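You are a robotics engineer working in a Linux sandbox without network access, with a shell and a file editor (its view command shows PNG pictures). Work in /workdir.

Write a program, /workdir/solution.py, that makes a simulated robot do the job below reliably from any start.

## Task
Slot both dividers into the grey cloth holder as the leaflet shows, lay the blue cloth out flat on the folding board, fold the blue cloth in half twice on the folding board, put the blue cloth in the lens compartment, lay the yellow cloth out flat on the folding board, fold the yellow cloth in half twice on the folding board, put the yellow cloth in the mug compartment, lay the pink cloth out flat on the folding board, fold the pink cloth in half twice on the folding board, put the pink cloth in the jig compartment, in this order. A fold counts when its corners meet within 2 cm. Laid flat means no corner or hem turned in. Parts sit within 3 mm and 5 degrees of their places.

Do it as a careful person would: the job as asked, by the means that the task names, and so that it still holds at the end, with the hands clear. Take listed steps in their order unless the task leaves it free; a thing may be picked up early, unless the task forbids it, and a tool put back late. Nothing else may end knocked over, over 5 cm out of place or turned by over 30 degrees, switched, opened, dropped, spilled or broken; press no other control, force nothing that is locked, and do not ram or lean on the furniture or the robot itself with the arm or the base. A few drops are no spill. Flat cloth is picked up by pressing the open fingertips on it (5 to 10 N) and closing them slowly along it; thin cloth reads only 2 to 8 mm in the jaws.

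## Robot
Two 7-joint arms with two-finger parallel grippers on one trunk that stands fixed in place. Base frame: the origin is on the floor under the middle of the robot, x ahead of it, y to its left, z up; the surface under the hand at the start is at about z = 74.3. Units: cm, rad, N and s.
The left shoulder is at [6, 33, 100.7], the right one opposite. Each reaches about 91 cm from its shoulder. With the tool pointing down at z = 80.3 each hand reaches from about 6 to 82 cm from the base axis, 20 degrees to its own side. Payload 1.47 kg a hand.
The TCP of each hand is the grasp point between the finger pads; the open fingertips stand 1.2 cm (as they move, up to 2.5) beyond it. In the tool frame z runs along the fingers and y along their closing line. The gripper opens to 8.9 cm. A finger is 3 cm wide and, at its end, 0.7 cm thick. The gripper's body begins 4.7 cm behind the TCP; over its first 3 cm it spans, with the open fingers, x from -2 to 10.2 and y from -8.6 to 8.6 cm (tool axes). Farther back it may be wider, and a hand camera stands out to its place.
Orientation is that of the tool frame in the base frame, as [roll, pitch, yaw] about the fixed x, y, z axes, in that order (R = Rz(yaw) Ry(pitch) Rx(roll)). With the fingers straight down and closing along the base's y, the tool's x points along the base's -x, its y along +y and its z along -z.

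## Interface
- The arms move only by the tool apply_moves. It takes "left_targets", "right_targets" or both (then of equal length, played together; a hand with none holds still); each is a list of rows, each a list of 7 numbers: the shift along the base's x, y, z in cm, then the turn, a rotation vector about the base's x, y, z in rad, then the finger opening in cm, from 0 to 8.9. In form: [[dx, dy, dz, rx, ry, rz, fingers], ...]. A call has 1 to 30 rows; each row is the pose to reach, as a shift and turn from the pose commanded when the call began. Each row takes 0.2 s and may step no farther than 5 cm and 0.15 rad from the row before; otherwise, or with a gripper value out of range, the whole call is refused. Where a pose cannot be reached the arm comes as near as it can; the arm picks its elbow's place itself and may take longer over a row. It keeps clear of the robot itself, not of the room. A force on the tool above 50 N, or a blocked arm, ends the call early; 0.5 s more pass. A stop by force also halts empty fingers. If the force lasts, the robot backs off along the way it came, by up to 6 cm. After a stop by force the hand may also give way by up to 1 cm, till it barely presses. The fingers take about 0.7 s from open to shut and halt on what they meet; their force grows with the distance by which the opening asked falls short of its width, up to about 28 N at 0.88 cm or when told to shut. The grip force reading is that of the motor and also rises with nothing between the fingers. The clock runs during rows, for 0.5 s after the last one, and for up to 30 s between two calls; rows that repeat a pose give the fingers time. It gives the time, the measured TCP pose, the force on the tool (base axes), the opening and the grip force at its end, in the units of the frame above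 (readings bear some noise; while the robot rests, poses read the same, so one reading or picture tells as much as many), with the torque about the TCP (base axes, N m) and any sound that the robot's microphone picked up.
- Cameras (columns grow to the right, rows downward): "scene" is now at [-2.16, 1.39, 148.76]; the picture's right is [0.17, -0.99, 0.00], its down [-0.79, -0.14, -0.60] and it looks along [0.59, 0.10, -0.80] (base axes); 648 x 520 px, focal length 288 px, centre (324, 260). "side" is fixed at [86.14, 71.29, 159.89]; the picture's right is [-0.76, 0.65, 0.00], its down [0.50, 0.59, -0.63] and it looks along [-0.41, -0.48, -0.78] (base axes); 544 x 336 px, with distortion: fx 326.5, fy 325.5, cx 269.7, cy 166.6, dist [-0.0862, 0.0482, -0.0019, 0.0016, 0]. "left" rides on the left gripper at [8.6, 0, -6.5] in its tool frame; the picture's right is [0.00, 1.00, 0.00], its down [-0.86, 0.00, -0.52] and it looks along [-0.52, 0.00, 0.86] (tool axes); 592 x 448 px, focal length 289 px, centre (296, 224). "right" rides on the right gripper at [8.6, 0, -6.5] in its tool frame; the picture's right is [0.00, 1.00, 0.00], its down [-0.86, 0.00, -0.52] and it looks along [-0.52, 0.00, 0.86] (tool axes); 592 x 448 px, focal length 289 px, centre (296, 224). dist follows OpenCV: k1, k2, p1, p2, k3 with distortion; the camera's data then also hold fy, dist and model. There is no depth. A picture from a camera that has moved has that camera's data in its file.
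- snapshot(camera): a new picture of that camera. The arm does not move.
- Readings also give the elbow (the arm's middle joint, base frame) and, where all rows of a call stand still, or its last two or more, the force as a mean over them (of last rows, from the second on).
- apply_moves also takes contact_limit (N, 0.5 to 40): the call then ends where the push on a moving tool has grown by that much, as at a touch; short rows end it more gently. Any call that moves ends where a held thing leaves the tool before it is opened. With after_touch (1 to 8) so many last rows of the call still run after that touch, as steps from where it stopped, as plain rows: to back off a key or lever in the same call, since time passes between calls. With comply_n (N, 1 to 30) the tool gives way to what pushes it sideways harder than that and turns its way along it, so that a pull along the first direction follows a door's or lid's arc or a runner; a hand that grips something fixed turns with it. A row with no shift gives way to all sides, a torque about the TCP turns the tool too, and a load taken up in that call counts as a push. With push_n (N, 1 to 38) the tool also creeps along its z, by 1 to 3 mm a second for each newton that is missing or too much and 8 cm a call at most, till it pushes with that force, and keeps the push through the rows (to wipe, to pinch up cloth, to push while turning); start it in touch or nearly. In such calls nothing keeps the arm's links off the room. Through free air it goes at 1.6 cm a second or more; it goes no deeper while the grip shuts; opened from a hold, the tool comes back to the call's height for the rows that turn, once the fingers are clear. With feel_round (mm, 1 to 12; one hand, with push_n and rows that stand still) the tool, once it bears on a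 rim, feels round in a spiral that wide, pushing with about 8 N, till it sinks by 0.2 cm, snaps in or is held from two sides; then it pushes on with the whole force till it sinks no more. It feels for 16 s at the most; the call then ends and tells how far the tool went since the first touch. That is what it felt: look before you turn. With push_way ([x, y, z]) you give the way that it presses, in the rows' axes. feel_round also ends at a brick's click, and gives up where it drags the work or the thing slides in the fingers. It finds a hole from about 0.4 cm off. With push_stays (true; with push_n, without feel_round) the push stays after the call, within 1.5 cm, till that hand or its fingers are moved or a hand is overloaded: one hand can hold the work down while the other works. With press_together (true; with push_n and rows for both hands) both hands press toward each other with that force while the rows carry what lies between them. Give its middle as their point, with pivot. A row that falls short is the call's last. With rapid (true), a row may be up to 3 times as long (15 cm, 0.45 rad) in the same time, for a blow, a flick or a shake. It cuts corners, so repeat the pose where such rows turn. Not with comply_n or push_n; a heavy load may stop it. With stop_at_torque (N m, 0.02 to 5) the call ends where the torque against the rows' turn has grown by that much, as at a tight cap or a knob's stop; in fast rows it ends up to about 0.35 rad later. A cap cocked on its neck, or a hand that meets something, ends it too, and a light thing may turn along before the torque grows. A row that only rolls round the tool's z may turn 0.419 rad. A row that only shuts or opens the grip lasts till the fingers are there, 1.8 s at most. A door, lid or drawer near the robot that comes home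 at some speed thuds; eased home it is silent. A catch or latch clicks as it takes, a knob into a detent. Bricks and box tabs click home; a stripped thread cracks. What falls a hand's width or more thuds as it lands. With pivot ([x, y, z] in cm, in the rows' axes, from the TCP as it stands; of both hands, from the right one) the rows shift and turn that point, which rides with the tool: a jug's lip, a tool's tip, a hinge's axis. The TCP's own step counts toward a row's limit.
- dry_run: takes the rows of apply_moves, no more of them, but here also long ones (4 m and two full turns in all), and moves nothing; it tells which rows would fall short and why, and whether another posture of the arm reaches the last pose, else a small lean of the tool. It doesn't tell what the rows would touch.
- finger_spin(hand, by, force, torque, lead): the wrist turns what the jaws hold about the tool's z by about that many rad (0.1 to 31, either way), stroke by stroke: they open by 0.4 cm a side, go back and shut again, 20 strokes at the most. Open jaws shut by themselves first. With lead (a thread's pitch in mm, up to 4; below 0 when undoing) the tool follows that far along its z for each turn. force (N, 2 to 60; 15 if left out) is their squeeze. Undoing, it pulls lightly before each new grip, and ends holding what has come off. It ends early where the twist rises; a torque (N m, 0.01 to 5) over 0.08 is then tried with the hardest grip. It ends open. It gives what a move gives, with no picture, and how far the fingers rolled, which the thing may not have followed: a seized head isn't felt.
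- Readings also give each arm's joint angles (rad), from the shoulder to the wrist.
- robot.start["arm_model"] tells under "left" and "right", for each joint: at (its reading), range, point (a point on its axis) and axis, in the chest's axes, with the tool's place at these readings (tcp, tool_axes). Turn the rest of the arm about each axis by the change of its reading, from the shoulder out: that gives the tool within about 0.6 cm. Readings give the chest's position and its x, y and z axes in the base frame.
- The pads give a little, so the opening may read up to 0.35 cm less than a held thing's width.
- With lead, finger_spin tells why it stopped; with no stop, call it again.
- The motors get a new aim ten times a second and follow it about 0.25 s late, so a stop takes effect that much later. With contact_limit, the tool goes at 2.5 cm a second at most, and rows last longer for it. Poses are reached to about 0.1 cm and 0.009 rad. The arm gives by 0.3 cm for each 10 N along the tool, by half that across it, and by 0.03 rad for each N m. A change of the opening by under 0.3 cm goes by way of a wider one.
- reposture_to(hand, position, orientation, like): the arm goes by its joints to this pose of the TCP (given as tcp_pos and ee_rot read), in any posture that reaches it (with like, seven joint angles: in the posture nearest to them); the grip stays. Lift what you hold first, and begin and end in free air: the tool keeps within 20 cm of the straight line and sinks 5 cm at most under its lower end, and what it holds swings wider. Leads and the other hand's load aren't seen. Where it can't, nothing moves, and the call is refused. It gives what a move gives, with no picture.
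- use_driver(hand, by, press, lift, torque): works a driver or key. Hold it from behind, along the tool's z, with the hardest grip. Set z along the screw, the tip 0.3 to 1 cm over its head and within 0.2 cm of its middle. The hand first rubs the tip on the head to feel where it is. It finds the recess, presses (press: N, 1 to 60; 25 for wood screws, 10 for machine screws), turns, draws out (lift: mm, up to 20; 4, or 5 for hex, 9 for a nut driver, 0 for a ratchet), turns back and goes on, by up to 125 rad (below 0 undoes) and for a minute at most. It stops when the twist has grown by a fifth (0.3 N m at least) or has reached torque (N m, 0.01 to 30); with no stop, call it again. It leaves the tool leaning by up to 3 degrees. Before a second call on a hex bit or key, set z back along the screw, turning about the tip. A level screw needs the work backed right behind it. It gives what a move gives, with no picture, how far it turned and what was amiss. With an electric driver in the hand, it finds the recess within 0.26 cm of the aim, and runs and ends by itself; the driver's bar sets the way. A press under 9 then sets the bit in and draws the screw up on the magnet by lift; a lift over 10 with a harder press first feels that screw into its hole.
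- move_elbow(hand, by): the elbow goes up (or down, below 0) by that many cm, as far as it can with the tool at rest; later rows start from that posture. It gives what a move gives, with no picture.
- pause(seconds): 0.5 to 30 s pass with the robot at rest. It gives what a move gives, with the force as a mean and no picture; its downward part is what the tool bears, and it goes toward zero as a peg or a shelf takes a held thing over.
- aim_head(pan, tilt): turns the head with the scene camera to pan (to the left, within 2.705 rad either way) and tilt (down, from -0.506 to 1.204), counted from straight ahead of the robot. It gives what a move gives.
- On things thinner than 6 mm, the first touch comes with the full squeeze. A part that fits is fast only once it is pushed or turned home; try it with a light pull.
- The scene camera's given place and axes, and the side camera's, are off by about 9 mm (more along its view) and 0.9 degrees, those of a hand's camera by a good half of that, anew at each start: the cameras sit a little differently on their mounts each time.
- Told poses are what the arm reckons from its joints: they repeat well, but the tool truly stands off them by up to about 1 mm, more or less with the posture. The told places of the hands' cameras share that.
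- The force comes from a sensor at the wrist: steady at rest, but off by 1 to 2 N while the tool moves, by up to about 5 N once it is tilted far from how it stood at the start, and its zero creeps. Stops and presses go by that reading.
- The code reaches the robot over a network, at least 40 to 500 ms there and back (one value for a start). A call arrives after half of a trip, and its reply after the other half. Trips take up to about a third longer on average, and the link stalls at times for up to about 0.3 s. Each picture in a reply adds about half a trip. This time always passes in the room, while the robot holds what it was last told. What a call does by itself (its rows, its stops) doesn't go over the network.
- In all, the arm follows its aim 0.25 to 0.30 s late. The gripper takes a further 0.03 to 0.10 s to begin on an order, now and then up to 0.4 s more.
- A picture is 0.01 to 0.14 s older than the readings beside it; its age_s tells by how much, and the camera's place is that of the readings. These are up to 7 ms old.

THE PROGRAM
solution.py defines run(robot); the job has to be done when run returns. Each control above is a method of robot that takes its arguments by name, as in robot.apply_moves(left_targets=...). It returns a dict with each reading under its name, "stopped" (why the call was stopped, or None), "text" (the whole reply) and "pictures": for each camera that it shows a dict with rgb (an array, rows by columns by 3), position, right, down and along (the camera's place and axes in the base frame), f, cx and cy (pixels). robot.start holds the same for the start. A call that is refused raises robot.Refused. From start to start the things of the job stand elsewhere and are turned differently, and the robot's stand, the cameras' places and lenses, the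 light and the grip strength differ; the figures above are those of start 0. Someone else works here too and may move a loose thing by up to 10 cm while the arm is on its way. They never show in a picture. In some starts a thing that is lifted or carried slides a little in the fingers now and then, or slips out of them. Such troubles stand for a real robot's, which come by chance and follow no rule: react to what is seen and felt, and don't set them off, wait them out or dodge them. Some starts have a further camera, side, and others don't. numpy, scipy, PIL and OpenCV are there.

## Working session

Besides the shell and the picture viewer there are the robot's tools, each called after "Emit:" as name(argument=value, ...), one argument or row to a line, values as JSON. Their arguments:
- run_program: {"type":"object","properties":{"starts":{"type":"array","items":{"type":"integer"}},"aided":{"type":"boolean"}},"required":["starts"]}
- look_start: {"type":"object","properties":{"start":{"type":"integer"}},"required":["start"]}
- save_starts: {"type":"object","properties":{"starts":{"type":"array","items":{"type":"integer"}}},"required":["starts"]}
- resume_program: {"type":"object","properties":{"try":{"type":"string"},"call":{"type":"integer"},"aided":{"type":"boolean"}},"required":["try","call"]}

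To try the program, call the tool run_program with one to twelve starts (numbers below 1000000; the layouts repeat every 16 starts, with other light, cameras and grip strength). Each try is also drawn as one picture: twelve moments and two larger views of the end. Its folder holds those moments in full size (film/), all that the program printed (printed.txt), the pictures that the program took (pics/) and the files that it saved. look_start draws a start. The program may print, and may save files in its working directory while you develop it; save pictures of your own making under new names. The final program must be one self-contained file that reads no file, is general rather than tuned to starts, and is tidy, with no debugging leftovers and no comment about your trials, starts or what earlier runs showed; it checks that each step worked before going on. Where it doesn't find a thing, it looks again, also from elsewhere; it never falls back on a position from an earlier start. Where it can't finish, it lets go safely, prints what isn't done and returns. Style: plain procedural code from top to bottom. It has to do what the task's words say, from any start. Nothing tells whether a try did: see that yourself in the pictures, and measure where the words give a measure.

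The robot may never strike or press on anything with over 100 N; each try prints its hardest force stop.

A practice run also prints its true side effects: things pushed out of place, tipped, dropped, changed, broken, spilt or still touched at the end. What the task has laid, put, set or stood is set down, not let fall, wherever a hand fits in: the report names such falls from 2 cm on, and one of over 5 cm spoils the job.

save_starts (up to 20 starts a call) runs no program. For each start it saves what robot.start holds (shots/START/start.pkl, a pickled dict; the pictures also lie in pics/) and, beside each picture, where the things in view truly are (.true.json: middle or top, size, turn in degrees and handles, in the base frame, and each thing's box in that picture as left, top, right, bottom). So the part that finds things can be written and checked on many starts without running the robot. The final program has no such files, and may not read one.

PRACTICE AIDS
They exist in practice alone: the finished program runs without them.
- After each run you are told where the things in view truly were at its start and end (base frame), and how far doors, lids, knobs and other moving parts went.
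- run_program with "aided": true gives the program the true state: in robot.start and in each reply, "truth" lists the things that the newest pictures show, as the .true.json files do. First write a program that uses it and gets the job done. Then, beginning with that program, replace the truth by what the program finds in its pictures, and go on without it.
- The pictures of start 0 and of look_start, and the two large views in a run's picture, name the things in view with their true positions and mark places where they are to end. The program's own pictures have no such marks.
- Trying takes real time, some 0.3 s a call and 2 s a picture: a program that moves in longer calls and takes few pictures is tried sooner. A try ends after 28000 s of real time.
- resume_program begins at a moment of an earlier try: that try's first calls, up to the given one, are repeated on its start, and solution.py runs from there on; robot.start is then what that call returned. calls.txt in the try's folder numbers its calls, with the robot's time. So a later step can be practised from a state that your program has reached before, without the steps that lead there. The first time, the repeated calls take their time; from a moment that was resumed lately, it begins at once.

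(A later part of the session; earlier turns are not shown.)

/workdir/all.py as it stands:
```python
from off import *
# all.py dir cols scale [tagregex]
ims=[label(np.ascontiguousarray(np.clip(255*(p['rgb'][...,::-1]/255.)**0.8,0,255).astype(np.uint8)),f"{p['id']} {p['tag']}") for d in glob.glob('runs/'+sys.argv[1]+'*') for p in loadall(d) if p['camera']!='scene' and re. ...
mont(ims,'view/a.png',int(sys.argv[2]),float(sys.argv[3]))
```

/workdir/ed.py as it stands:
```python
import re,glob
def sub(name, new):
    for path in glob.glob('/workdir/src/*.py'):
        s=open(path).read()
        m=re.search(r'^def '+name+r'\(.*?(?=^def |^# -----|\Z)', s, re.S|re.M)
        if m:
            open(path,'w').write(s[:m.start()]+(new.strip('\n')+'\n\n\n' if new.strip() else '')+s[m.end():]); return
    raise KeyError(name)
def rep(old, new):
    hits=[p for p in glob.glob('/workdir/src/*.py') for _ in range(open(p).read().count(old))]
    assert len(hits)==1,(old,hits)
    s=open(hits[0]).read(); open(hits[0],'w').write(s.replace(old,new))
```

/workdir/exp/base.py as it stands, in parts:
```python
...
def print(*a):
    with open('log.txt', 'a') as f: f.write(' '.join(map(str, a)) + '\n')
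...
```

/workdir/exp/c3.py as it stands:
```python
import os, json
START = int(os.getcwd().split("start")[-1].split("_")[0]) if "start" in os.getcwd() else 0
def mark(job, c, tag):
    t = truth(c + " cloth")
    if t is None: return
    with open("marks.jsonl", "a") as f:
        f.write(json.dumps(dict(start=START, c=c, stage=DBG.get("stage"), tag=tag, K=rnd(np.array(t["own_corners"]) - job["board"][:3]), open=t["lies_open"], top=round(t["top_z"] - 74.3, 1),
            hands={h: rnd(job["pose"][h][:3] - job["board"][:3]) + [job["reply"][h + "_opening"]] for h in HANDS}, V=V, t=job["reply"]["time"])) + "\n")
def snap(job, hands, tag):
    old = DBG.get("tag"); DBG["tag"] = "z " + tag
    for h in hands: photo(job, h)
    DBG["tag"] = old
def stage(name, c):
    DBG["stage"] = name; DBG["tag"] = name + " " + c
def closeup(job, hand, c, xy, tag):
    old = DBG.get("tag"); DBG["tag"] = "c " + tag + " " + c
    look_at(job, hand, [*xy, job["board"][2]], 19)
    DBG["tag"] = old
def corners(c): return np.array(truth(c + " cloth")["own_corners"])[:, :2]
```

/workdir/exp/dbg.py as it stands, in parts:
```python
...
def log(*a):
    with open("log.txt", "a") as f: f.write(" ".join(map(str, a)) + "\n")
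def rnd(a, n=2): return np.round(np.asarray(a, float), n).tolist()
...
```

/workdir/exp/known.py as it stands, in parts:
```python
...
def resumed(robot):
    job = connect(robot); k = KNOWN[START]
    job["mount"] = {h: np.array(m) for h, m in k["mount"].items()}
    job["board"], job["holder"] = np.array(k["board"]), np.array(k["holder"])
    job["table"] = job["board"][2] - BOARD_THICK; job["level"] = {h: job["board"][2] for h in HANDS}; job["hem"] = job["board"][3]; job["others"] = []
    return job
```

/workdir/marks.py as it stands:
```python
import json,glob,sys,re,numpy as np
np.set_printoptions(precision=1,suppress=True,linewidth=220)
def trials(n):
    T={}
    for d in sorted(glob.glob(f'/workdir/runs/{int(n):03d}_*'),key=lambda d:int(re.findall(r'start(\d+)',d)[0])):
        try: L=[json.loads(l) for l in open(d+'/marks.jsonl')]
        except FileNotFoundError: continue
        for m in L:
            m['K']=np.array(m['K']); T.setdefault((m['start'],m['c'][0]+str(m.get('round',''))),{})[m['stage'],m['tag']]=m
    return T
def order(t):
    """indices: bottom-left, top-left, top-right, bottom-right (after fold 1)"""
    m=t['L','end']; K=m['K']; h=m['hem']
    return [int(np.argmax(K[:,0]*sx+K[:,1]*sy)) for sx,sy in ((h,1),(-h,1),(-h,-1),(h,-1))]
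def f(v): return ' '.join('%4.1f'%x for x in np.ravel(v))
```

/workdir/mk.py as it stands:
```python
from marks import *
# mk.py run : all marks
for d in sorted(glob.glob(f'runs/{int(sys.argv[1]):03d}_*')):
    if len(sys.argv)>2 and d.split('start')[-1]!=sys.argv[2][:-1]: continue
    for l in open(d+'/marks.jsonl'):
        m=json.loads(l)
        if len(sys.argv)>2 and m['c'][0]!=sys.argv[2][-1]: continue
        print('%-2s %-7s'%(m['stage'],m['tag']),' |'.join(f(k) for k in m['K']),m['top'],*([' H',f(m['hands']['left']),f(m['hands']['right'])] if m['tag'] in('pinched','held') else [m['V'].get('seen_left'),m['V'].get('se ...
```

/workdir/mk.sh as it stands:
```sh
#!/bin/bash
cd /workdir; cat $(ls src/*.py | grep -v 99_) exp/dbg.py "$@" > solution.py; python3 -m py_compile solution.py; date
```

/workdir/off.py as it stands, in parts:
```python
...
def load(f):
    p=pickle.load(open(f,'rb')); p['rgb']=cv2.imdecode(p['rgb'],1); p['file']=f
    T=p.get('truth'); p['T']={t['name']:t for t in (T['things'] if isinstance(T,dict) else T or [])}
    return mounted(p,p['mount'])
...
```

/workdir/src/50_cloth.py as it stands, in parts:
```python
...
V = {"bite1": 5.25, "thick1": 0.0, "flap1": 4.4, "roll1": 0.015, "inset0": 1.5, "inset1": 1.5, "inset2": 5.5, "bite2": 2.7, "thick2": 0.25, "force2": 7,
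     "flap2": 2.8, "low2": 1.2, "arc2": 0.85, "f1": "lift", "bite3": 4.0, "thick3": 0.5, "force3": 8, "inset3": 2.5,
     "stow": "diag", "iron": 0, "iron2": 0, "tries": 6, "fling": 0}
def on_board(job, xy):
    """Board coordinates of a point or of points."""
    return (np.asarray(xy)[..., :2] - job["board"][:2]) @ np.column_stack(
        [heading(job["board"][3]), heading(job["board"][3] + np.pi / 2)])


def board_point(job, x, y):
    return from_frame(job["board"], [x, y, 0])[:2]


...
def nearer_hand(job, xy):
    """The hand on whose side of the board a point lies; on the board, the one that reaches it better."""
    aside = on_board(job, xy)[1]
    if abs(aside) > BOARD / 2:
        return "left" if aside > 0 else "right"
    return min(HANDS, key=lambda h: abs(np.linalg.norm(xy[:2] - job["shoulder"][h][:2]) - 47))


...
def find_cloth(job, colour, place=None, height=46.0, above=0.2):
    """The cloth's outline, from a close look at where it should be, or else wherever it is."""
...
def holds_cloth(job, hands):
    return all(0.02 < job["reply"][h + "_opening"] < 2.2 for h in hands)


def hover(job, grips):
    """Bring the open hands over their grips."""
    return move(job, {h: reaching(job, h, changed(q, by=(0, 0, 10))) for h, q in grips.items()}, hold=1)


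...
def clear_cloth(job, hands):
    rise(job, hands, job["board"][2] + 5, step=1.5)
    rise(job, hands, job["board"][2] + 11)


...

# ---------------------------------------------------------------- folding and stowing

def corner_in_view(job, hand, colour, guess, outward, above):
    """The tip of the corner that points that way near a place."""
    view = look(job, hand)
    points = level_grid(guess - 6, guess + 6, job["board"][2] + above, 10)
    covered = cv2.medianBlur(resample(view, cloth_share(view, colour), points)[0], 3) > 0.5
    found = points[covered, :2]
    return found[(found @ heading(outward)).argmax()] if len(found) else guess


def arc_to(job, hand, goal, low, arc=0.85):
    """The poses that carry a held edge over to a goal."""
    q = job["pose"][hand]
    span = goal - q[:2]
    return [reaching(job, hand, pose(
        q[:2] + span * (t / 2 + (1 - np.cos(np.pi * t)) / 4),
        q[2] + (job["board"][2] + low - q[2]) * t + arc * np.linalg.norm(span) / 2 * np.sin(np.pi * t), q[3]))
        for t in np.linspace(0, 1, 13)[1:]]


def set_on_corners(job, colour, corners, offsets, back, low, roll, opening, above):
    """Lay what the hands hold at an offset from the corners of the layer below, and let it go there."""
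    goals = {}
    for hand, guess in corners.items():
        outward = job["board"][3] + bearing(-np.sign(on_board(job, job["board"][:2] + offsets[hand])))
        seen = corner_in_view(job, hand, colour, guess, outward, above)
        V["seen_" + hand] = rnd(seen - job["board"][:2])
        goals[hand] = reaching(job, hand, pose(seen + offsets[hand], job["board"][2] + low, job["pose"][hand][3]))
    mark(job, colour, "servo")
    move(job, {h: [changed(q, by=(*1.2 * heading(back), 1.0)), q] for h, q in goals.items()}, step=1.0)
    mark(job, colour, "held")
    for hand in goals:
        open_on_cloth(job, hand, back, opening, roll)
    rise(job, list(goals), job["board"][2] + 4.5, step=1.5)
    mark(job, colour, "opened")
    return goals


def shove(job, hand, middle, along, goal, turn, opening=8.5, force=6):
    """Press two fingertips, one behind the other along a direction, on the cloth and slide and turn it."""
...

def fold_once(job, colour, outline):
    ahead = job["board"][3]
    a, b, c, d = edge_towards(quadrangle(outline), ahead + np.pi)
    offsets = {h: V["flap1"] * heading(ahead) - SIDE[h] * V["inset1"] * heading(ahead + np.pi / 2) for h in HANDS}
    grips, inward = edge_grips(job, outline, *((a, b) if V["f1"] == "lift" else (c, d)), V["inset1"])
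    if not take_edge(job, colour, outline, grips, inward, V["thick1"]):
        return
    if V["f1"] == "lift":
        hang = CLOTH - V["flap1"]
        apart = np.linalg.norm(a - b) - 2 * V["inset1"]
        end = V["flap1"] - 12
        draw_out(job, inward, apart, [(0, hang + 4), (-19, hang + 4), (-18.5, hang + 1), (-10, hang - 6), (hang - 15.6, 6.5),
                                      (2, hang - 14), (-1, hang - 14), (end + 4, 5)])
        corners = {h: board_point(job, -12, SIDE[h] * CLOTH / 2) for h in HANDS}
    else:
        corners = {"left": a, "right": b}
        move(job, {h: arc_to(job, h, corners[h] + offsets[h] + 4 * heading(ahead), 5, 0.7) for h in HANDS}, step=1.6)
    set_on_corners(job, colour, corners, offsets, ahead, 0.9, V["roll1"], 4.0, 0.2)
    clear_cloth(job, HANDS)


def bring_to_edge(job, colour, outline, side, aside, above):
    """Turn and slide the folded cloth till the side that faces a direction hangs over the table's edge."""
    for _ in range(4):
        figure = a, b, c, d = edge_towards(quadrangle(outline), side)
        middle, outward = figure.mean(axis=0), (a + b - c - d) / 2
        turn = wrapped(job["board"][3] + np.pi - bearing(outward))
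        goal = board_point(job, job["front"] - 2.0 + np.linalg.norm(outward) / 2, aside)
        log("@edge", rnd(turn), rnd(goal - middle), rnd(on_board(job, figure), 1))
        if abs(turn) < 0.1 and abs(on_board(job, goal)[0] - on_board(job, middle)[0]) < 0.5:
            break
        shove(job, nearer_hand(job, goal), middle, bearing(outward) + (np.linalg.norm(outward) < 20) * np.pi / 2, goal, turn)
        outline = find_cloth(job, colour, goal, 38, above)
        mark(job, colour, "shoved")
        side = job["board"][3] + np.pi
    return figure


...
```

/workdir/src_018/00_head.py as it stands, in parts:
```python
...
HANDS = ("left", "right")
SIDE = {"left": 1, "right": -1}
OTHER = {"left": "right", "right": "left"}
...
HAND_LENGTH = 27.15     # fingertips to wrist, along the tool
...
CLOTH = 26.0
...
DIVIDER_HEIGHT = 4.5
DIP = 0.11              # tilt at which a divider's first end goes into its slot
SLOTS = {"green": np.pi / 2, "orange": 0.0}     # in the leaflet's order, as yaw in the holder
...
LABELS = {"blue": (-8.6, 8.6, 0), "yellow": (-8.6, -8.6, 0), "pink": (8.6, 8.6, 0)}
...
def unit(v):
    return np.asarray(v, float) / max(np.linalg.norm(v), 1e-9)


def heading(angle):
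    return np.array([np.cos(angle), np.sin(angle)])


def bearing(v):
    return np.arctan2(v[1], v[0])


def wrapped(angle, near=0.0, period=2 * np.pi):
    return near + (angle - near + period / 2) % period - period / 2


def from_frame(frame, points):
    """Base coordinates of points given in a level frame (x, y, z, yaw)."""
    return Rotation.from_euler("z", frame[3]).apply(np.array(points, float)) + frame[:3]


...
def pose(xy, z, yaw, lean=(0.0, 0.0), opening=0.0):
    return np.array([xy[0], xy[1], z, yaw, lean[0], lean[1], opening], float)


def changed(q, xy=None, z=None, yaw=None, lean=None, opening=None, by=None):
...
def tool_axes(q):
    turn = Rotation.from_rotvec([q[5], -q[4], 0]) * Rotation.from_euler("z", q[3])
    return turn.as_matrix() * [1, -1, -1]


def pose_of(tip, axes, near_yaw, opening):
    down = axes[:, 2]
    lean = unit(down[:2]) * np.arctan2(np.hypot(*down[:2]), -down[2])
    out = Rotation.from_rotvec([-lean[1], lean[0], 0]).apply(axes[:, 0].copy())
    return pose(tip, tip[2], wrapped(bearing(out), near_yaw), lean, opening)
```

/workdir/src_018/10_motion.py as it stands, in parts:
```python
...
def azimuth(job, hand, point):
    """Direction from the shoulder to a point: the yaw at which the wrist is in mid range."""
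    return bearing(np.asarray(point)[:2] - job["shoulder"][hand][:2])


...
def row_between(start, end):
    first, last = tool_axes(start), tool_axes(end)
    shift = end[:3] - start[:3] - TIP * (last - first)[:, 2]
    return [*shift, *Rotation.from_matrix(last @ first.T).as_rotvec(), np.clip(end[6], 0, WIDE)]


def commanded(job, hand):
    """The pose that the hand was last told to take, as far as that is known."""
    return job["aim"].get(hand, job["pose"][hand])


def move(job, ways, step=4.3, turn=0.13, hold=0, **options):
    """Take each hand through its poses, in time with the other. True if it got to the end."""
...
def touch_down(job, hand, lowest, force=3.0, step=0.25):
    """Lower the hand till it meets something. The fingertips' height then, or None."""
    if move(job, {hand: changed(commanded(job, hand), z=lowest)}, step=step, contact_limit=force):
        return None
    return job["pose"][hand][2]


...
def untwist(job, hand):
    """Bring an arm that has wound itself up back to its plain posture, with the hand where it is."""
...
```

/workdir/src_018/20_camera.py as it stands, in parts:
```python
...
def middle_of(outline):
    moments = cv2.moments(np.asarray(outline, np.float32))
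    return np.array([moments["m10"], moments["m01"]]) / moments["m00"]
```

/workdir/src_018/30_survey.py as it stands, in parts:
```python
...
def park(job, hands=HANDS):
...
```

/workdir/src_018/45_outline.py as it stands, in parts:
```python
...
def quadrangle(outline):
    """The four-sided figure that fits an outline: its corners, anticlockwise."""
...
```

```bash
cd /workdir && python3 mk.py 24; grep -h '!!\|@edge' runs/024*/log.txt | cut -c1-260; python3 all.py 24 4 0.62
```

```text
F1 end     -14.4 -14.0  0.1 |-12.8 11.4  1.1 |-11.9 10.7  0.3 |-12.7 -12.9  1.1 1.6
F2 shoved   4.6  1.2  0.1 |-20.9  2.2  0.6 |-20.2  3.1 -0.2 | 3.6  2.9  1.0 1.6
F2 pinched  4.6  1.2  0.1 |-20.6  2.8  1.7 |-19.8  3.2  1.8 | 3.6  2.9  1.0 2.4  H -18.5  7.6  0.9  0.2 -2.9 -36.0 30.0  8.9
F2 held     4.7  1.2  0.1 |-13.8  2.3 10.4 |-13.2  3.0 10.1 | 3.6  2.9  1.0 10.7  H -12.5  7.4  8.9  0.2 -2.9 -36.0 30.0  8.9
F2 held     4.7  1.2  0.1 |-2.9  1.9 10.5 |-3.3  2.6 10.4 | 3.6  2.9  1.0 10.8  H -3.6  7.1  9.2  0.2 -2.9 -36.0 30.0  8.9
F2 held     4.7  1.2  0.1 | 0.9  1.9  7.5 | 0.7  2.5  7.2 | 3.6  2.9  1.0 7.8  H -0.0  7.1  6.1  0.2 -2.9 -36.0 30.0  8.9
F2 held     4.7  1.2  0.1 | 4.0  1.9  1.7 | 3.8  2.5  2.2 | 4.0  3.1  1.0 3.0  H  2.4  7.0  1.8  0.2 -2.9 -36.0 30.0  8.9
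F2 opened   4.7  1.2  0.1 | 3.7  1.5  1.1 | 3.6  2.2  2.1 | 4.0  3.1  1.0 3.3
F2 out      4.7  1.2  0.1 | 3.5  1.1  0.1 | 3.7  1.9  0.6 | 4.1  3.0  0.8 2.1
F2 end      4.7  1.2  0.1 | 3.5  1.1  0.1 | 3.7  1.9  0.6 | 4.1  3.0  0.8 2.1
@edge 1.6 [-1.05, 9.35] [[-0.6, 11.9], [-12.9, 11.0], [-14.0, -13.9], [-1.0, -14.4]]
  #7 [clear_cloth>rise] t=249.8 | l [31.9, -13.7, 75.04, -1.57, -0.0, -0.01] F=[-0.2, -0.1, 1.3] o=8.43 g=0.3 !! stopped in row 3 (left hand): the held thing left the tool; the commanded pose is now the measured one
@edge 0.01 [-0.13, -0.08] [[-21.4, 14.3], [-20.3, 2.1], [4.6, 1.5], [4.8, 14.4]]
  #29 [run>fold_again] t=277.7 | l [44.33, -14.46, 77.49, -1.57, -0.6, 0.0] F=[-0.5, 0.0, -0.2] o=2.35 g=0.1 !! left hand out of reach, approached as far as the arm can: row 5 (row 5: the arm is stretched; short by 0.4 cm and 0.0 rad)
  #32 [clear_cloth>rise] t=280.0 | l [44.21, -14.35, 81.27, -1.57, -0.6, -0.0] F=[-0.7, 0.1, -0.3] o=2.35 g=0.0 !! left hand out of reach, approached as far as the arm can: row 1 (row 1: joint 3 at its end (1 is at the shoulder); short by 1.0 cm and 0.0 rad)Traceback (most recent call last):
  File "/workdir/all.py", line 4, in <module>
    mont(ims,'view/a.png',int(sys.argv[2]),float(sys.argv[3]))
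    ~~~~^^^^^^^^^^^^^^^^^^^^^^^^^^^^^^^^^^^^^^^^^^^^^^^^^^^^^^
  File "/workdir/mont.py", line 10, in mont
    H=max(i.shape[0] for i in ims);W=max(i.shape[1] for i in ims)
ValueError: max() iterable argument is empty
```

View /workdir/view/a.png

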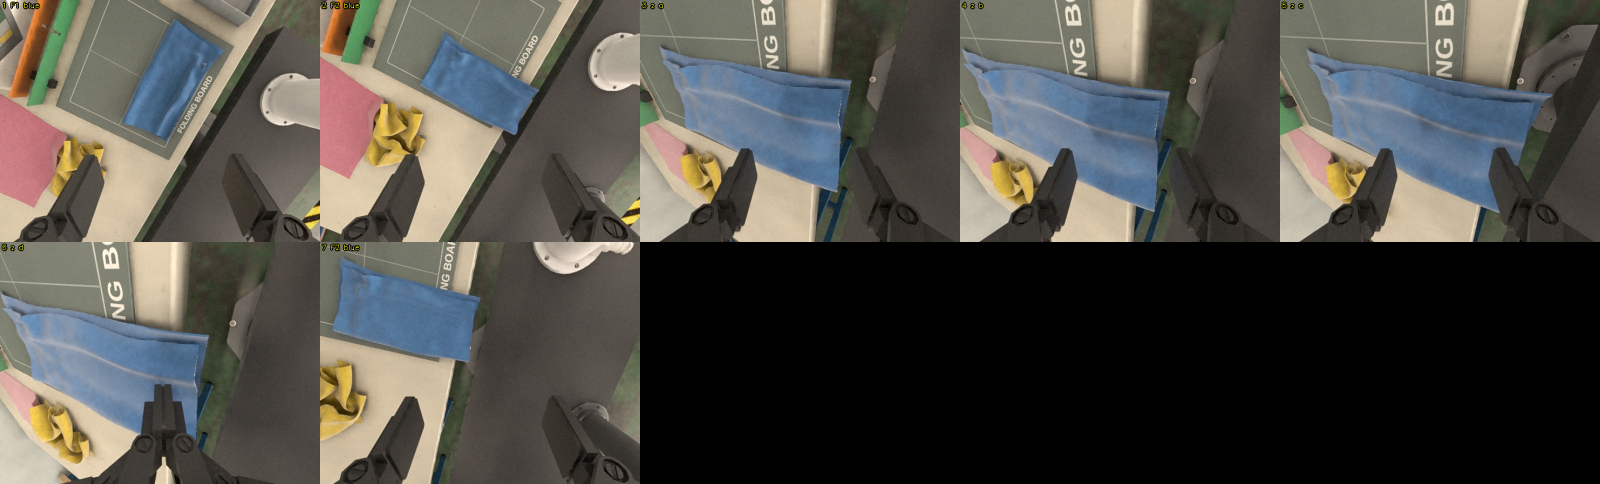

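```bash
cd /workdir && python3 all.py 024 5 0.5
```

```text
(no output)
```

View /workdir/view/a.png

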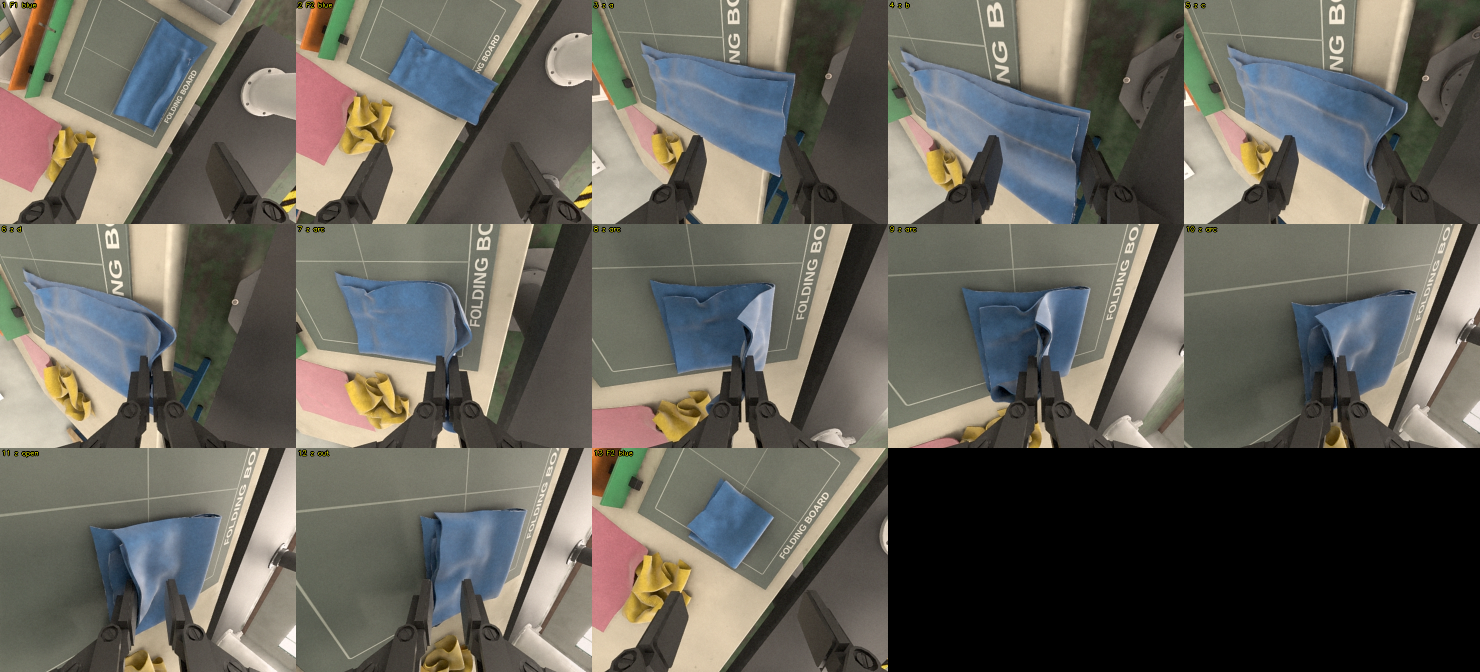

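```bash
cd /workdir && cat > exp/e14.py <<'E'
import re
def run(robot):
    job = resumed(robot); b = job["board"]
    log("@", robot.start.get("arm_model", {}).get("left", {}).get("range"))
    def low(x, y, z, yaw, r, w, p=0):
        axes = Rotation.from_euler("xy", [-p, -r]).as_matrix() @ tool_axes(pose((0, 0), 0, yaw))
        return pose_of(np.array([x + w / 2 * np.cos(r), y, z + w / 2 * np.sin(r)]), axes, yaw, w)
    for hand in HANDS:
        s = SIDE[hand]
        move(job, {h: pose((40, 55 * SIDE[h]), 100, 0, opening=8) for h in HANDS})
        for yaw in (s * np.pi / 2, -s * np.pi / 2):
            move(job, {hand: pose((42, 8 * s), 95, yaw, opening=6.5)}, hold=2); untwist(job, hand)
            for r, p in ((0.62, 0), (0.45, 0), (0.62, 0.25), (0.62, -0.25)):
              for x in (20.5, 25.5, 30.5):
                out = ""
                for y in np.arange(-24, 22, 3):
                    if p > 0 and y > 7 or p < 0 and y < 0: out += " "; continue
                    rows = [row_between(job["pose"][hand], low(x, y * s, z, yaw, r, 6.5, p * s)) for z in (82, 73)]
                    t = robot.dry_run(**{hand + "_targets": np.array(rows).tolist()})["text"]
                    m = re.search(r"joint (\d)", t)
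                    out += "." if "short" not in t or "short by" not in t else m.group(1) if m else "B" if "body" in t else "O" if "other arm" in t else "S" if "stretched" in t else "I" if "itself" in t else "?"
                    if out[-1] == "?": last = t
                log("@", hand[0], "out" if yaw * s > 0 else "in ", r, "%5.2f" % p, x, out)
    log("@", last)
E
./mk.sh exp/c3.py exp/known.py exp/e14.py
```

```text
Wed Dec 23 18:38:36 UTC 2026
```

Emit:
resume_program(
  try="020_start2",
  call=112,
)

```text
start 2: the program crashed; ended at 313 s after 619 calls; force stops 0; side effects: none; picture: runs/025_start2/film.png
truly, at the start (base frame, cm): green divider middle [59.0, -21.5, 76.6], turned -90.0 degrees; orange divider middle [63.0, -21.5, 76.6], turned -90.0 degrees; blue cloth middle [33.3, 11.3, 75.5], its own corners [[40.1, 2.5, 77.0], [45.5, 19.4, 74.2], [25.6, 20.7, 74.1], [27.1, 0.8, 74.3]], 44% lying open; folding board top [40.0, -21.5, 74.3], turned 90.0 degrees; lens compartment top [33.9, -49.9, 74.4], turned 90.0 degrees; yellow cloth middle [44.8, 8.5, 75.5], its own corners [[39.1, -0.5, 74.1], [48.6, -0.4, 74.1], [50.0, 15.8, 74.1], [39.6, 14.1, 74.1]], 31% lying open; mug compartment top [33.9, -67.1, 74.4], turned 90.0 degrees; pink cloth middle [63.1, 11.5, 74.2], its own corners [[75.2, -3.1, 74.1], [77.8, 22.6, 74.2], [51.7, 25.6, 74.1], [49.7, 0.0, 76.1]], 100% lying open; jig compartment top [51.1, -49.9, 74.4], turned 90.0 degrees; leaflet middle [75.1, -25.8, 87.3], turned -92.0 degrees
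truly, at the end (base frame, cm): green divider middle [59.0, -21.5, 76.6], turned -90.0 degrees; orange divider middle [63.0, -21.5, 76.6], turned -90.0 degrees; blue cloth middle [33.2, -22.9, 74.6], its own corners [[25.6, -35.5, 74.4], [27.2, -10.1, 75.4], [28.1, -10.8, 74.6], [27.3, -34.4, 75.4]], 52% lying open; folding board top [40.0, -21.5, 74.3], turned 90.0 degrees; lens compartment top [33.9, -49.9, 74.4], turned 90.0 degrees; yellow cloth middle [44.7, 8.0, 75.4], its own corners [[44.3, -1.5, 74.1], [48.8, -0.4, 74.1], [50.1, 16.1, 74.1], [38.2, 12.1, 74.2]], 32% lying open; mug compartment top [33.9, -67.1, 74.4], turned 90.0 degrees; pink cloth middle [63.1, 11.5, 74.1], its own corners [[75.2, -3.1, 74.1], [77.8, 22.6, 74.2], [51.7, 25.6, 74.1], [49.9, 0.0, 76.2]], 100% lying open; jig compartment top [51.1, -49.9, 74.4], turned 90.0 degrees; leaflet middle [75.1, -25.8, 87.3], turned -92.0 degrees
Traceback (most recent call last):
  File "solution.py", line 1490, in run
    log("@", last)
             ^^^^
UnboundLocalError: cannot access local variable 'last' where it is not associated with a value
```

```bash
cd /workdir && grep -h '^@' runs/025*/log.txt | cut -c1-260; python3 -c "
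import pickle;s=pickle.load(open('shots/0/start.pkl','rb'));m=s['arm_model']['left'];print({k:m[k] for k in m})"
```

```text
@ [[-3.05433, 3.05433], [-2.02458, 2.05949], [-3.05433, 3.05433], [-0.05236, 3.15905], [-3.05433, 3.05433], [-1.65806, 3.10669], [-3.05433, 3.05433]]
@ l out 0.62  0.00 20.5 OBBBBB....BBB444
@ l out 0.62  0.00 25.5 OOBBB......BB444
@ l out 0.62  0.00 30.5 OO.........BBBB4
@ l out 0.45  0.00 20.5 OOO........BB444
@ l out 0.45  0.00 25.5 OOO........BBB44
@ l out 0.45  0.00 30.5 .............BBB
@ l out 0.62  0.25 20.5 OBBBB...BBB     
@ l out 0.62  0.25 25.5 B........BB     
@ l out 0.62  0.25 30.5 ..........B     
@ l out 0.62 -0.25 20.5         .....BB4
@ l out 0.62 -0.25 25.5         .....BBB
@ l out 0.62 -0.25 30.5         ......BB
@ l in  0.62  0.00 20.5 OOO..........B44
@ l in  0.62  0.00 25.5 OOO...........44
@ l in  0.62  0.00 30.5 OO.............B
@ l in  0.45  0.00 20.5 OOO...........22
@ l in  0.45  0.00 25.5 OO.............4
@ l in  0.45  0.00 30.5 ................
@ l in  0.62  0.25 20.5 O..........     
@ l in  0.62  0.25 25.5 O..........     
@ l in  0.62  0.25 30.5 ...........     
@ l in  0.62 -0.25 20.5         ........
@ l in  0.62 -0.25 25.5         ........
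@ l in  0.62 -0.25 30.5         ........
@ r out 0.62  0.00 20.5 OOBBBB....BBB444
@ r out 0.62  0.00 25.5 OOOBB......BB444
@ r out 0.62  0.00 30.5 OO.........BBBB4
@ r out 0.45  0.00 20.5 OOO........BB444
@ r out 0.45  0.00 25.5 OO.........BBB44
@ r out 0.45  0.00 30.5 .............BBB
@ r out 0.62  0.25 20.5 BBBBB...BBB     
@ r out 0.62  0.25 25.5 O........BB     
@ r out 0.62  0.25 30.5 ..........B     
@ r out 0.62 -0.25 20.5         .....BBB
@ r out 0.62 -0.25 25.5         .....BBB
@ r out 0.62 -0.25 30.5         ......BB
@ r in  0.62  0.00 20.5 OOO...........44
@ r in  0.62  0.00 25.5 OOO...........44
@ r in  0.62  0.00 30.5 OO..............
@ r in  0.45  0.00 20.5 OOO...........42
@ r in  0.45  0.00 25.5 OO.............4
@ r in  0.45  0.00 30.5 ................
@ r in  0.62  0.25 20.5 O..........     
@ r in  0.62  0.25 25.5 O..........     
@ r in  0.62  0.25 30.5 ...........     
@ r in  0.62 -0.25 20.5         ........
@ r in  0.62 -0.25 25.5         ........
@ r in  0.62 -0.25 30.5         ........
{'at': [1.0842, -0.69132, -0.77213, 2.15251, -0.45937, 1.52786, -2.67978], 'range': [[-3.05433, 3.05433], [-2.02458, 2.05949], [-3.05433, 3.05433], [-0.05236, 3.15905], [-3.05433, 3.05433], [-1.65806, 3.10669], [-3.05433, 3.05433]], 'point': [[6.0, 33.0, 0.0], [6.0, 33.0, 0.0], [-2.73, 49.51, 22.57], [1.86, 48.66, 24.97], [34.3, 36.39, 30.48], [34.3, 36.39, 30.48], [41.1, 32.98, 20.79]], 'axis': [[0.0, 0.0, -1.0], [0.884, 0.4676, 0.0], [0.2981, -0.5635, -0.7704], [0.382, 0.8101, -0.4447], [-0.8947, 0.4448, 0.0418], [0.4451, 0.8955, -0.002], [-0.0002, 0.0023, 1.0]], 'slides': [False, False, False, False, False, False, False], 'tcp': [41.11, 32.95, 5.81], 'tool_axes': [[-1.0, -0.0005, -0.0002], [-0.0005, 1.0, -0.0023], [0.0002, -0.0023, -1.0]]}
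```

```bash
cd /workdir
python3 - <<'E'
from ed import *
for n in ('corner_in_view','set_on_corners','arc_to','fold_once','bring_to_edge','fold_again','stow','iron'): 
    pass
import shutil; shutil.copytree('src','src_025',dirs_exist_ok=True)
s=open('src/50_cloth.py').read()
i=s.index('# ---------------------------------------------------------------- folding and stowing')
open('src/50_cloth.py','w').write(s[:i])
open('src/60_fold.py','w').write('''# ---------------------------------------------------------------- folding and stowing

def shove(job, point, along, goal, turn):
    """Press two fingertips, one behind the other along a direction, on the cloth and slide and turn it."""
    hand = nearer_hand(job, goal)
    park(job, [OTHER[hand]])
    yaw = wrapped(along + np.pi / 2, azimuth(job, hand, goal) - turn / 2, np.pi)
    first = pose(point, job["board"][2], yaw, opening=8.5)
    if hover(job, {hand: first}) and move(job, {hand: changed(commanded(job, hand), z=first[2] + 3)}):
        touch_down(job, hand, first[2] - 1.5, force=2, step=0.4)
        last = changed(job["pose"][hand], by=(*goal - point, 0, turn))
        move(job, {hand: [job["pose"][hand]] * 2 + [last]}, step=0.8, turn=0.08, push_n=V["shove"], push_way=[0, 0, -1])
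    clear_cloth(job, [hand])


def edge_towards(figure, direction):
    """The figure's corners, beginning with the two of the side that faces a direction."""
    middles = (figure + np.roll(figure, -1, axis=0)) / 2 - figure.mean(axis=0)
    return np.roll(figure, -np.argmax([unit(middle) @ heading(direction) for middle in middles]), axis=0)


def bring_to_edge(job, colour, outline, side, aside, above):
    """Turn and slide the cloth till the side that faces a direction hangs over the table's edge."""
    for _ in range(4):
        figure = a, b, c, d = edge_towards(quadrangle(outline), side)
        outward = bearing(b - a) - np.pi / 2
        turn = wrapped(job["board"][3] + np.pi - outward)
        point, goal = (a + b) / 2 - 6.8 * heading(outward), board_point(job, job["front"] - OVERHANG + 6.8, aside)
        lengthwise = np.linalg.norm(a - d) > 1.5 * np.linalg.norm(a - b)
        if lengthwise:
            point, goal = point - 5 * heading(outward), goal + 5 * heading(job["board"][3])
        log("@edge", rnd(turn), rnd(goal - point), rnd(on_board(job, figure), 1))
        if abs(turn) < 0.05 and np.all(np.abs(on_board(job, goal) - on_board(job, point)) < (0.35, 1.5)):
            break
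        shove(job, point, outward + (not lengthwise) * np.pi / 2, goal, turn)
        outline = find_cloth(job, colour, board_point(job, job["front"] - OVERHANG + np.linalg.norm(a - d) / 2, aside), 42, above)
        mark(job, colour, "shoved")
        side = job["board"][3] + np.pi
    return figure


def rolled(job, hold, xy, z, roll, opening=0.0):
    """The pose with the lower fingertip at a place and the fingers pointing forward by the roll.

    A hold is the side to which the camera stands out and the angle by which the wrist leans to the left."""
    side, pitch = hold
    turn = Rotation.from_euler("xyz", [-pitch, -roll, job["board"][3]]).as_matrix()
    middle = np.append(xy, z) + np.sign(roll) * opening / 2 * turn[:, 0]
    return pose_of(middle, turn @ tool_axes(pose(xy, z, side * np.pi / 2)), job["board"][3] + side * np.pi / 2, opening)


def scoop(job, points, hold):
    """Grip the cloth flat where it hangs over the table's edge: one finger lifts it from below, the other shuts on it."""
    ways = {}
    for hand, point in points.items():
        over = job["front"] - on_board(job, point)[0]
        low = -(over - 0.1) / np.tan(SCOOP_ROLL)
        course = [(-0.4, 8), (-0.4, 3), (-0.9, 1.2), (-0.4, 0), (over - 0.5, low), (over - 0.4, 0.7), (V["adv"] - 0.6, 1.0), (V["adv"], 1.2)]
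        ways[hand] = [rolled(job, hold, point + x * heading(job["board"][3]), job["table"] + z, SCOOP_ROLL, opening)
                      for (x, z), opening in zip(course, [V["wide"]] * 7 + [0])]
    for part, options in ((slice(0, 2), {}), (slice(2, 7), {"step": 0.5, "contact_limit": 8}), (slice(7, 8), {"step": 0.4, "hold": 2})):
        if not move(job, {h: way[part] for h, way in ways.items()}, **options):
            return False
        snap(job, points, "scoop")
    return holds_cloth(job, points)


def slip_out(job, goals, hold, z, roll, travel):
    """Raise the upper fingers and draw the lower ones out from under the edge."""
    back = -np.sign(roll) * heading(job["board"][3])
    move(job, {h: rolled(job, hold, goal, z, roll, 2.4) for h, goal in goals.items()}, step=0.3, hold=2)
    snap(job, goals, "open")
    move(job, {h: [rolled(job, hold, goal + travel * back, z + 0.3, roll, 2.4),
                   rolled(job, hold, goal + (travel + 0.5) * back, z + 5, roll * 0.7, 2.4)] for h, goal in goals.items()}, step=0.8)
    snap(job, goals, "out")
    move(job, {h: rolled(job, hold, goal, z + 11, 0, 2.4) for h, goal in goals.items()})


def fold_over(job, colour, figure, shares, hold, low):
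    """Take the edge that hangs over at these shares of its length, and lay it on the opposite edge."""
    a, b, c, d = figure
    ahead = heading(job["board"][3])
    points = {h: a + share * (b - a) for h, share in shares.items()}
    goals = {h: (c + d) / 2 + (share - 0.5) * np.linalg.norm(b - a) * unit(c - d) - V["flap"] * ahead for h, share in shares.items()}
    park(job, [h for h in HANDS if h not in shares])
    if scoop(job, points, hold):
        mark(job, colour, "pinched")
        ways = {}
        for hand, goal in goals.items():
            start = points[hand] + V["adv"] * ahead
            ways[hand] = [rolled(
                job, hold, start + (goal - start) * (t / 2 + (1 - np.cos(np.pi * t)) / 4),
                job["board"][2] + 0.9 + (low - 0.9) * t + V["arc"] * np.sin(np.pi * t), SCOOP_ROLL - t * (SCOOP_ROLL + V["lean"]))
                for t in np.linspace(0, 1, 13)[1:]]
        move(job, ways, step=1.6)
        mark(job, colour, "held"); snap(job, goals, "held")
        slip_out(job, goals, hold, job["board"][2] + low, -V["lean"], V["out"])


def midline(job):
    """Where the robot's middle lies across the board."""
    return on_board(job, np.mean(list(job["shoulder"].values()), axis=0))[1]


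def left_hold(job, aside):
    """The left hand's hold at a place across the board, leaning away from the right arm."""
    return -1, np.arcsin(np.clip((midline(job) - aside - 11) / HAND_LENGTH, 0, 0.6))


def fold_once(job, colour, outline):
    side = 1 if midline(job) > 0 else -1
    aside = np.clip(midline(job) - 4.5 * side, -3, 3)
    figure = bring_to_edge(job, colour, outline, job["board"][3] + np.pi, aside, 0.2)
    if abs(midline(job) - aside) < 12:
        fold_over(job, colour, figure, {"left": 0.2, "right": 0.8}, (side, 0), V["low1"])
    else:
        fold_over(job, colour, figure, {"left": 0.5}, left_hold(job, aside), V["low1"])


def fold_again(job, colour, outline):
    aside = np.clip(midline(job) + 8, -8, 8)
    figure = bring_to_edge(job, colour, outline, job["board"][3] - np.pi / 2, aside, 0.4)
    fold_over(job, colour, figure, {"left": V["share2"]}, left_hold(job, aside), V["low2"])


def stow(job, colour, outline):
    ahead = heading(job["board"][3])
    aside = np.clip(on_board(job, middle_of(outline))[1], midline(job) - 11, midline(job) + 11)
    a, b, c, d = bring_to_edge(job, colour, outline, job["board"][3] - np.pi / 2, aside, 0.6)
    point, hold = a + V["share3"] * (b - a), (1, 0)
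    park(job, ["left"])
    if scoop(job, {"right": point}, hold):
        mark(job, colour, "pinched")
        centre = from_frame(job["holder"], LABELS[colour])
        way = 1 if np.linalg.norm((centre - job["shoulder"]["right"])[:2]) < 46 else -1
        goal = centre[:2] + point - (a + b) / 2 + way * (5.7 - V["flap"]) * ahead
        hang = CLOTH / 2 - V["flap"]
        course = [(hang - 2.5, hang + 7, 0), (hang - 2.5, hang + 1.5, 0.1), (hang / 2, hang * 0.75, 0.3), (1.5, 4.5, 0.4), (0, V["low3"], 0.4)]
        move(job, {"right": [rolled(job, hold, point + 5 * ahead, centre[2] + 7, 0.4), rolled(job, hold, point + 11 * ahead, centre[2] + hang + 7, 0)]}, step=1.6)
        mark(job, colour, "held"); snap(job, ["right"], "up")
        poses = [rolled(job, hold, goal - way * x * ahead, centre[2] + z, -way * roll) for x, z, roll in course]
        move(job, {"right": poses[:1]}, step=2.5, hold=2)
        move(job, {"right": poses[1:3]}, step=1.2)
        mark(job, colour, "held"); snap(job, ["right"], "in")
        move(job, {"right": poses[3:]}, step=1.2)
        mark(job, colour, "held"); snap(job, ["right"], "held")
        slip_out(job, {"right": goal}, hold, centre[2] + V["low3"], -way * 0.4, 1.8)
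''')
rep('DIP = 0.11 ','OVERHANG = 2.0          # of a cloth over the table\'s edge, to be gripped flat there\nSCOOP_ROLL = 0.62\nDIP = 0.11 ')
s=open('src/50_cloth.py').read()
import re
s=re.sub(r'V = \{.*?\}\n','V = {"bite1": 5.25, "thick1": 0.0, "flap1": 4.4, "roll1": 0.015, "inset0": 1.5, "iron": 0, "tries": 6, "fling": 0,\n     "shove": 6, "adv": 3.2, "wide": 7.0, "flap": 1.9, "arc": 8.8, "lean": 0.4, "out": 3.0, "low1": 1.5, "low2": 1.8, "low3": 1.8, "share2": 0.56, "share3": 0.62}\n',s,1,re.S)
open('src/50_cloth.py','w').write(s)
E
cat > exp/e13.py <<'E'
def run(robot):
    job = resumed(robot); b = job["board"]; c = "blue"; job["front"] = -19.0
    stage("L", c); o = find_cloth(job, c, b[:2]); mark(job, c, "end")
    stage("F1", c); fold_once(job, c, o)
    o = find_cloth(job, c, b[:2] - [2, 0], 38, 0.5); mark(job, c, "end")
    if START == 2: return
    stage("F2", c); fold_again(job, c, o)
    o = find_cloth(job, c, job["pose"]["left"][:2] - [4, 0], 30, 0.8); mark(job, c, "end")
    stage("S", c); stow(job, c, o)
    o = find_cloth(job, c, from_frame(job["holder"], LABELS[c])[:2], 30, 0.8); mark(job, c, "end")
E
./mk.sh exp/c3.py exp/known.py exp/e13.py
```

```text
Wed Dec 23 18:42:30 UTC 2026<stdin>:159: DeprecationWarning: 'count' is passed as positional argument
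```

Emit:
resume_program(
  try="018_start8",
  call=83,
  aided=true,
)

```text
start 8: the program crashed; ended at 450 s after 141 calls; force stops 0; side effects: cl lens cloth on the floor; picture: runs/026_start8/film.png
truly, at the start (base frame, cm): green divider middle [64.0, 3.5, 76.6], turned -90.0 degrees; orange divider middle [68.0, 3.5, 76.6], turned -90.0 degrees; blue cloth middle [39.4, 35.0, 75.8], its own corners [[47.2, 26.9, 74.3], [49.6, 44.0, 75.1], [32.3, 44.8, 76.7], [32.8, 24.0, 74.2]], 47% lying open; folding board top [45.0, 3.5, 74.3], turned 90.0 degrees; lens compartment top [38.9, -24.9, 74.4], turned 90.0 degrees; yellow cloth middle [49.8, 33.5, 75.5], its own corners [[44.5, 24.3, 74.1], [53.7, 24.6, 74.1], [55.0, 40.8, 74.1], [44.6, 39.2, 74.1]], 31% lying open; mug compartment top [38.9, -42.1, 74.4], turned 90.0 degrees; pink cloth middle [65.4, 33.6, 75.3], its own corners [[74.3, 23.5, 74.1], [73.8, 44.3, 74.1], [57.9, 42.8, 74.1], [55.9, 25.4, 74.1]], 50% lying open; jig compartment top [56.1, -24.9, 74.4], turned 90.0 degrees; leaflet middle [81.6, -9.6, 87.3], turned -92.0 degrees
truly, at the end (base frame, cm): green divider middle [64.0, 3.5, 76.6], turned -90.0 degrees; orange divider middle [68.0, 3.5, 76.6], turned -90.0 degrees; blue cloth middle [23.1, 9.8, 2.7], its own corners [[32.8, -2.0, 1.1], [18.9, 7.6, 4.8], [21.4, 21.8, 0.1], [26.3, 17.7, 0.1]], 54% lying open; folding board top [45.0, 3.5, 74.3], turned 90.0 degrees; lens compartment top [38.9, -24.9, 74.4], turned 90.0 degrees; yellow cloth middle [50.4, 32.5, 75.3], its own corners [[51.6, 22.5, 74.1], [56.7, 24.8, 74.1], [55.0, 41.0, 74.1], [43.2, 35.9, 74.2]], 33% lying open; mug compartment top [38.9, -42.1, 74.4], turned 90.0 degrees;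 pink cloth middle [65.4, 33.6, 75.3], its own corners [[74.3, 23.5, 74.1], [73.8, 44.3, 74.1], [57.9, 42.8, 74.1], [56.7, 23.7, 74.1]], 51% lying open; jig compartment top [56.1, -24.9, 74.4], turned 90.0 degrees; leaflet middle [81.6, -9.6, 87.3], turned -92.0 degrees
Traceback (most recent call last):
  File "solution.py", line 1458, in run
    stage("S", c); stow(job, c, o)
                   ~~~~^^^^^^^^^^^
  File "solution.py", line 1344, in stow
    a, b, c, d = bring_to_edge(job, colour, outline, job["board"][3] - np.pi / 2, aside, 0.6)
                 ~~~~~~~~~~~~~^^^^^^^^^^^^^^^^^^^^^^^^^^^^^^^^^^^^^^^^^^^^^^^^^^^^^^^^^^^^^^^
  File "solution.py", line 1251, in bring_to_edge
    outline = find_cloth(job, colour, board_point(job, job["front"] - OVERHANG + np.linalg.norm(a - d) / 2, aside), 42, above)
  File "solution.py", line 913, in find_cloth
    raise Unfinished("it is not to be seen")
<run_path>.Unfinished: it is not to be seen
```

Emit:
resume_program(
  try="018_start2",
  call=84,
  aided=true,
)

```text
start 2: the program ran to its end; ended at 213 s after 18 calls; force stops 0; side effects: none; picture: runs/027_start2/film.png
truly, at the start (base frame, cm): green divider middle [59.0, -21.5, 76.6], turned -90.0 degrees; orange divider middle [63.0, -21.5, 76.6], turned -90.0 degrees; blue cloth middle [33.3, 11.3, 75.5], its own corners [[40.1, 2.5, 77.0], [45.5, 19.4, 74.2], [25.6, 20.7, 74.1], [27.1, 0.8, 74.3]], 44% lying open; folding board top [40.0, -21.5, 74.3], turned 90.0 degrees; lens compartment top [33.9, -49.9, 74.4], turned 90.0 degrees; yellow cloth middle [44.8, 8.5, 75.5], its own corners [[39.1, -0.5, 74.1], [48.6, -0.4, 74.1], [50.0, 15.8, 74.1], [39.6, 14.1, 74.1]], 31% lying open; mug compartment top [33.9, -67.1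, 74.4], turned 90.0 degrees; pink cloth middle [63.1, 11.5, 74.2], its own corners [[75.2, -3.1, 74.1], [77.8, 22.6, 74.2], [51.7, 25.6, 74.1], [49.7, 0.0, 76.1]], 100% lying open; jig compartment top [51.1, -49.9, 74.4], turned 90.0 degrees; leaflet middle [75.1, -25.8, 87.3], turned -92.0 degrees
truly, at the end (base frame, cm): green divider middle [59.0, -21.5, 76.6], turned -90.0 degrees; orange divider middle [63.0, -21.5, 76.6], turned -90.0 degrees; blue cloth middle [31.6, -18.8, 74.3], its own corners [[44.8, -31.6, 74.8], [44.6, -6.4, 74.4], [19.2, -6.6, 73.6], [19.3, -30.7, 74.7]], 98% lying open; folding board top [40.0, -21.5, 74.3], turned 90.0 degrees; lens compartment top [33.9, -49.9, 74.4], turned 90.0 degrees; yellow cloth middle [44.7, 8.0, 75.4], its own corners [[44.3, -1.5, 74.1], [48.8, -0.4, 74.1], [50.1, 16.1, 74.1], [38.2, 12.1, 74.2]], 32% lying open; mug compartment top [33.9, -67.1, 74.4], turned 90.0 degrees; pink cloth middle [63.1, 11.5, 74.1], its own corners [[75.2, -3.1, 74.1], [77.8, 22.6, 74.2], [51.7, 25.6, 74.1], [49.9, 0.0, 76.2]], 100% lying open; jig compartment top [51.1, -49.9, 74.4], turned 90.0 degrees
```

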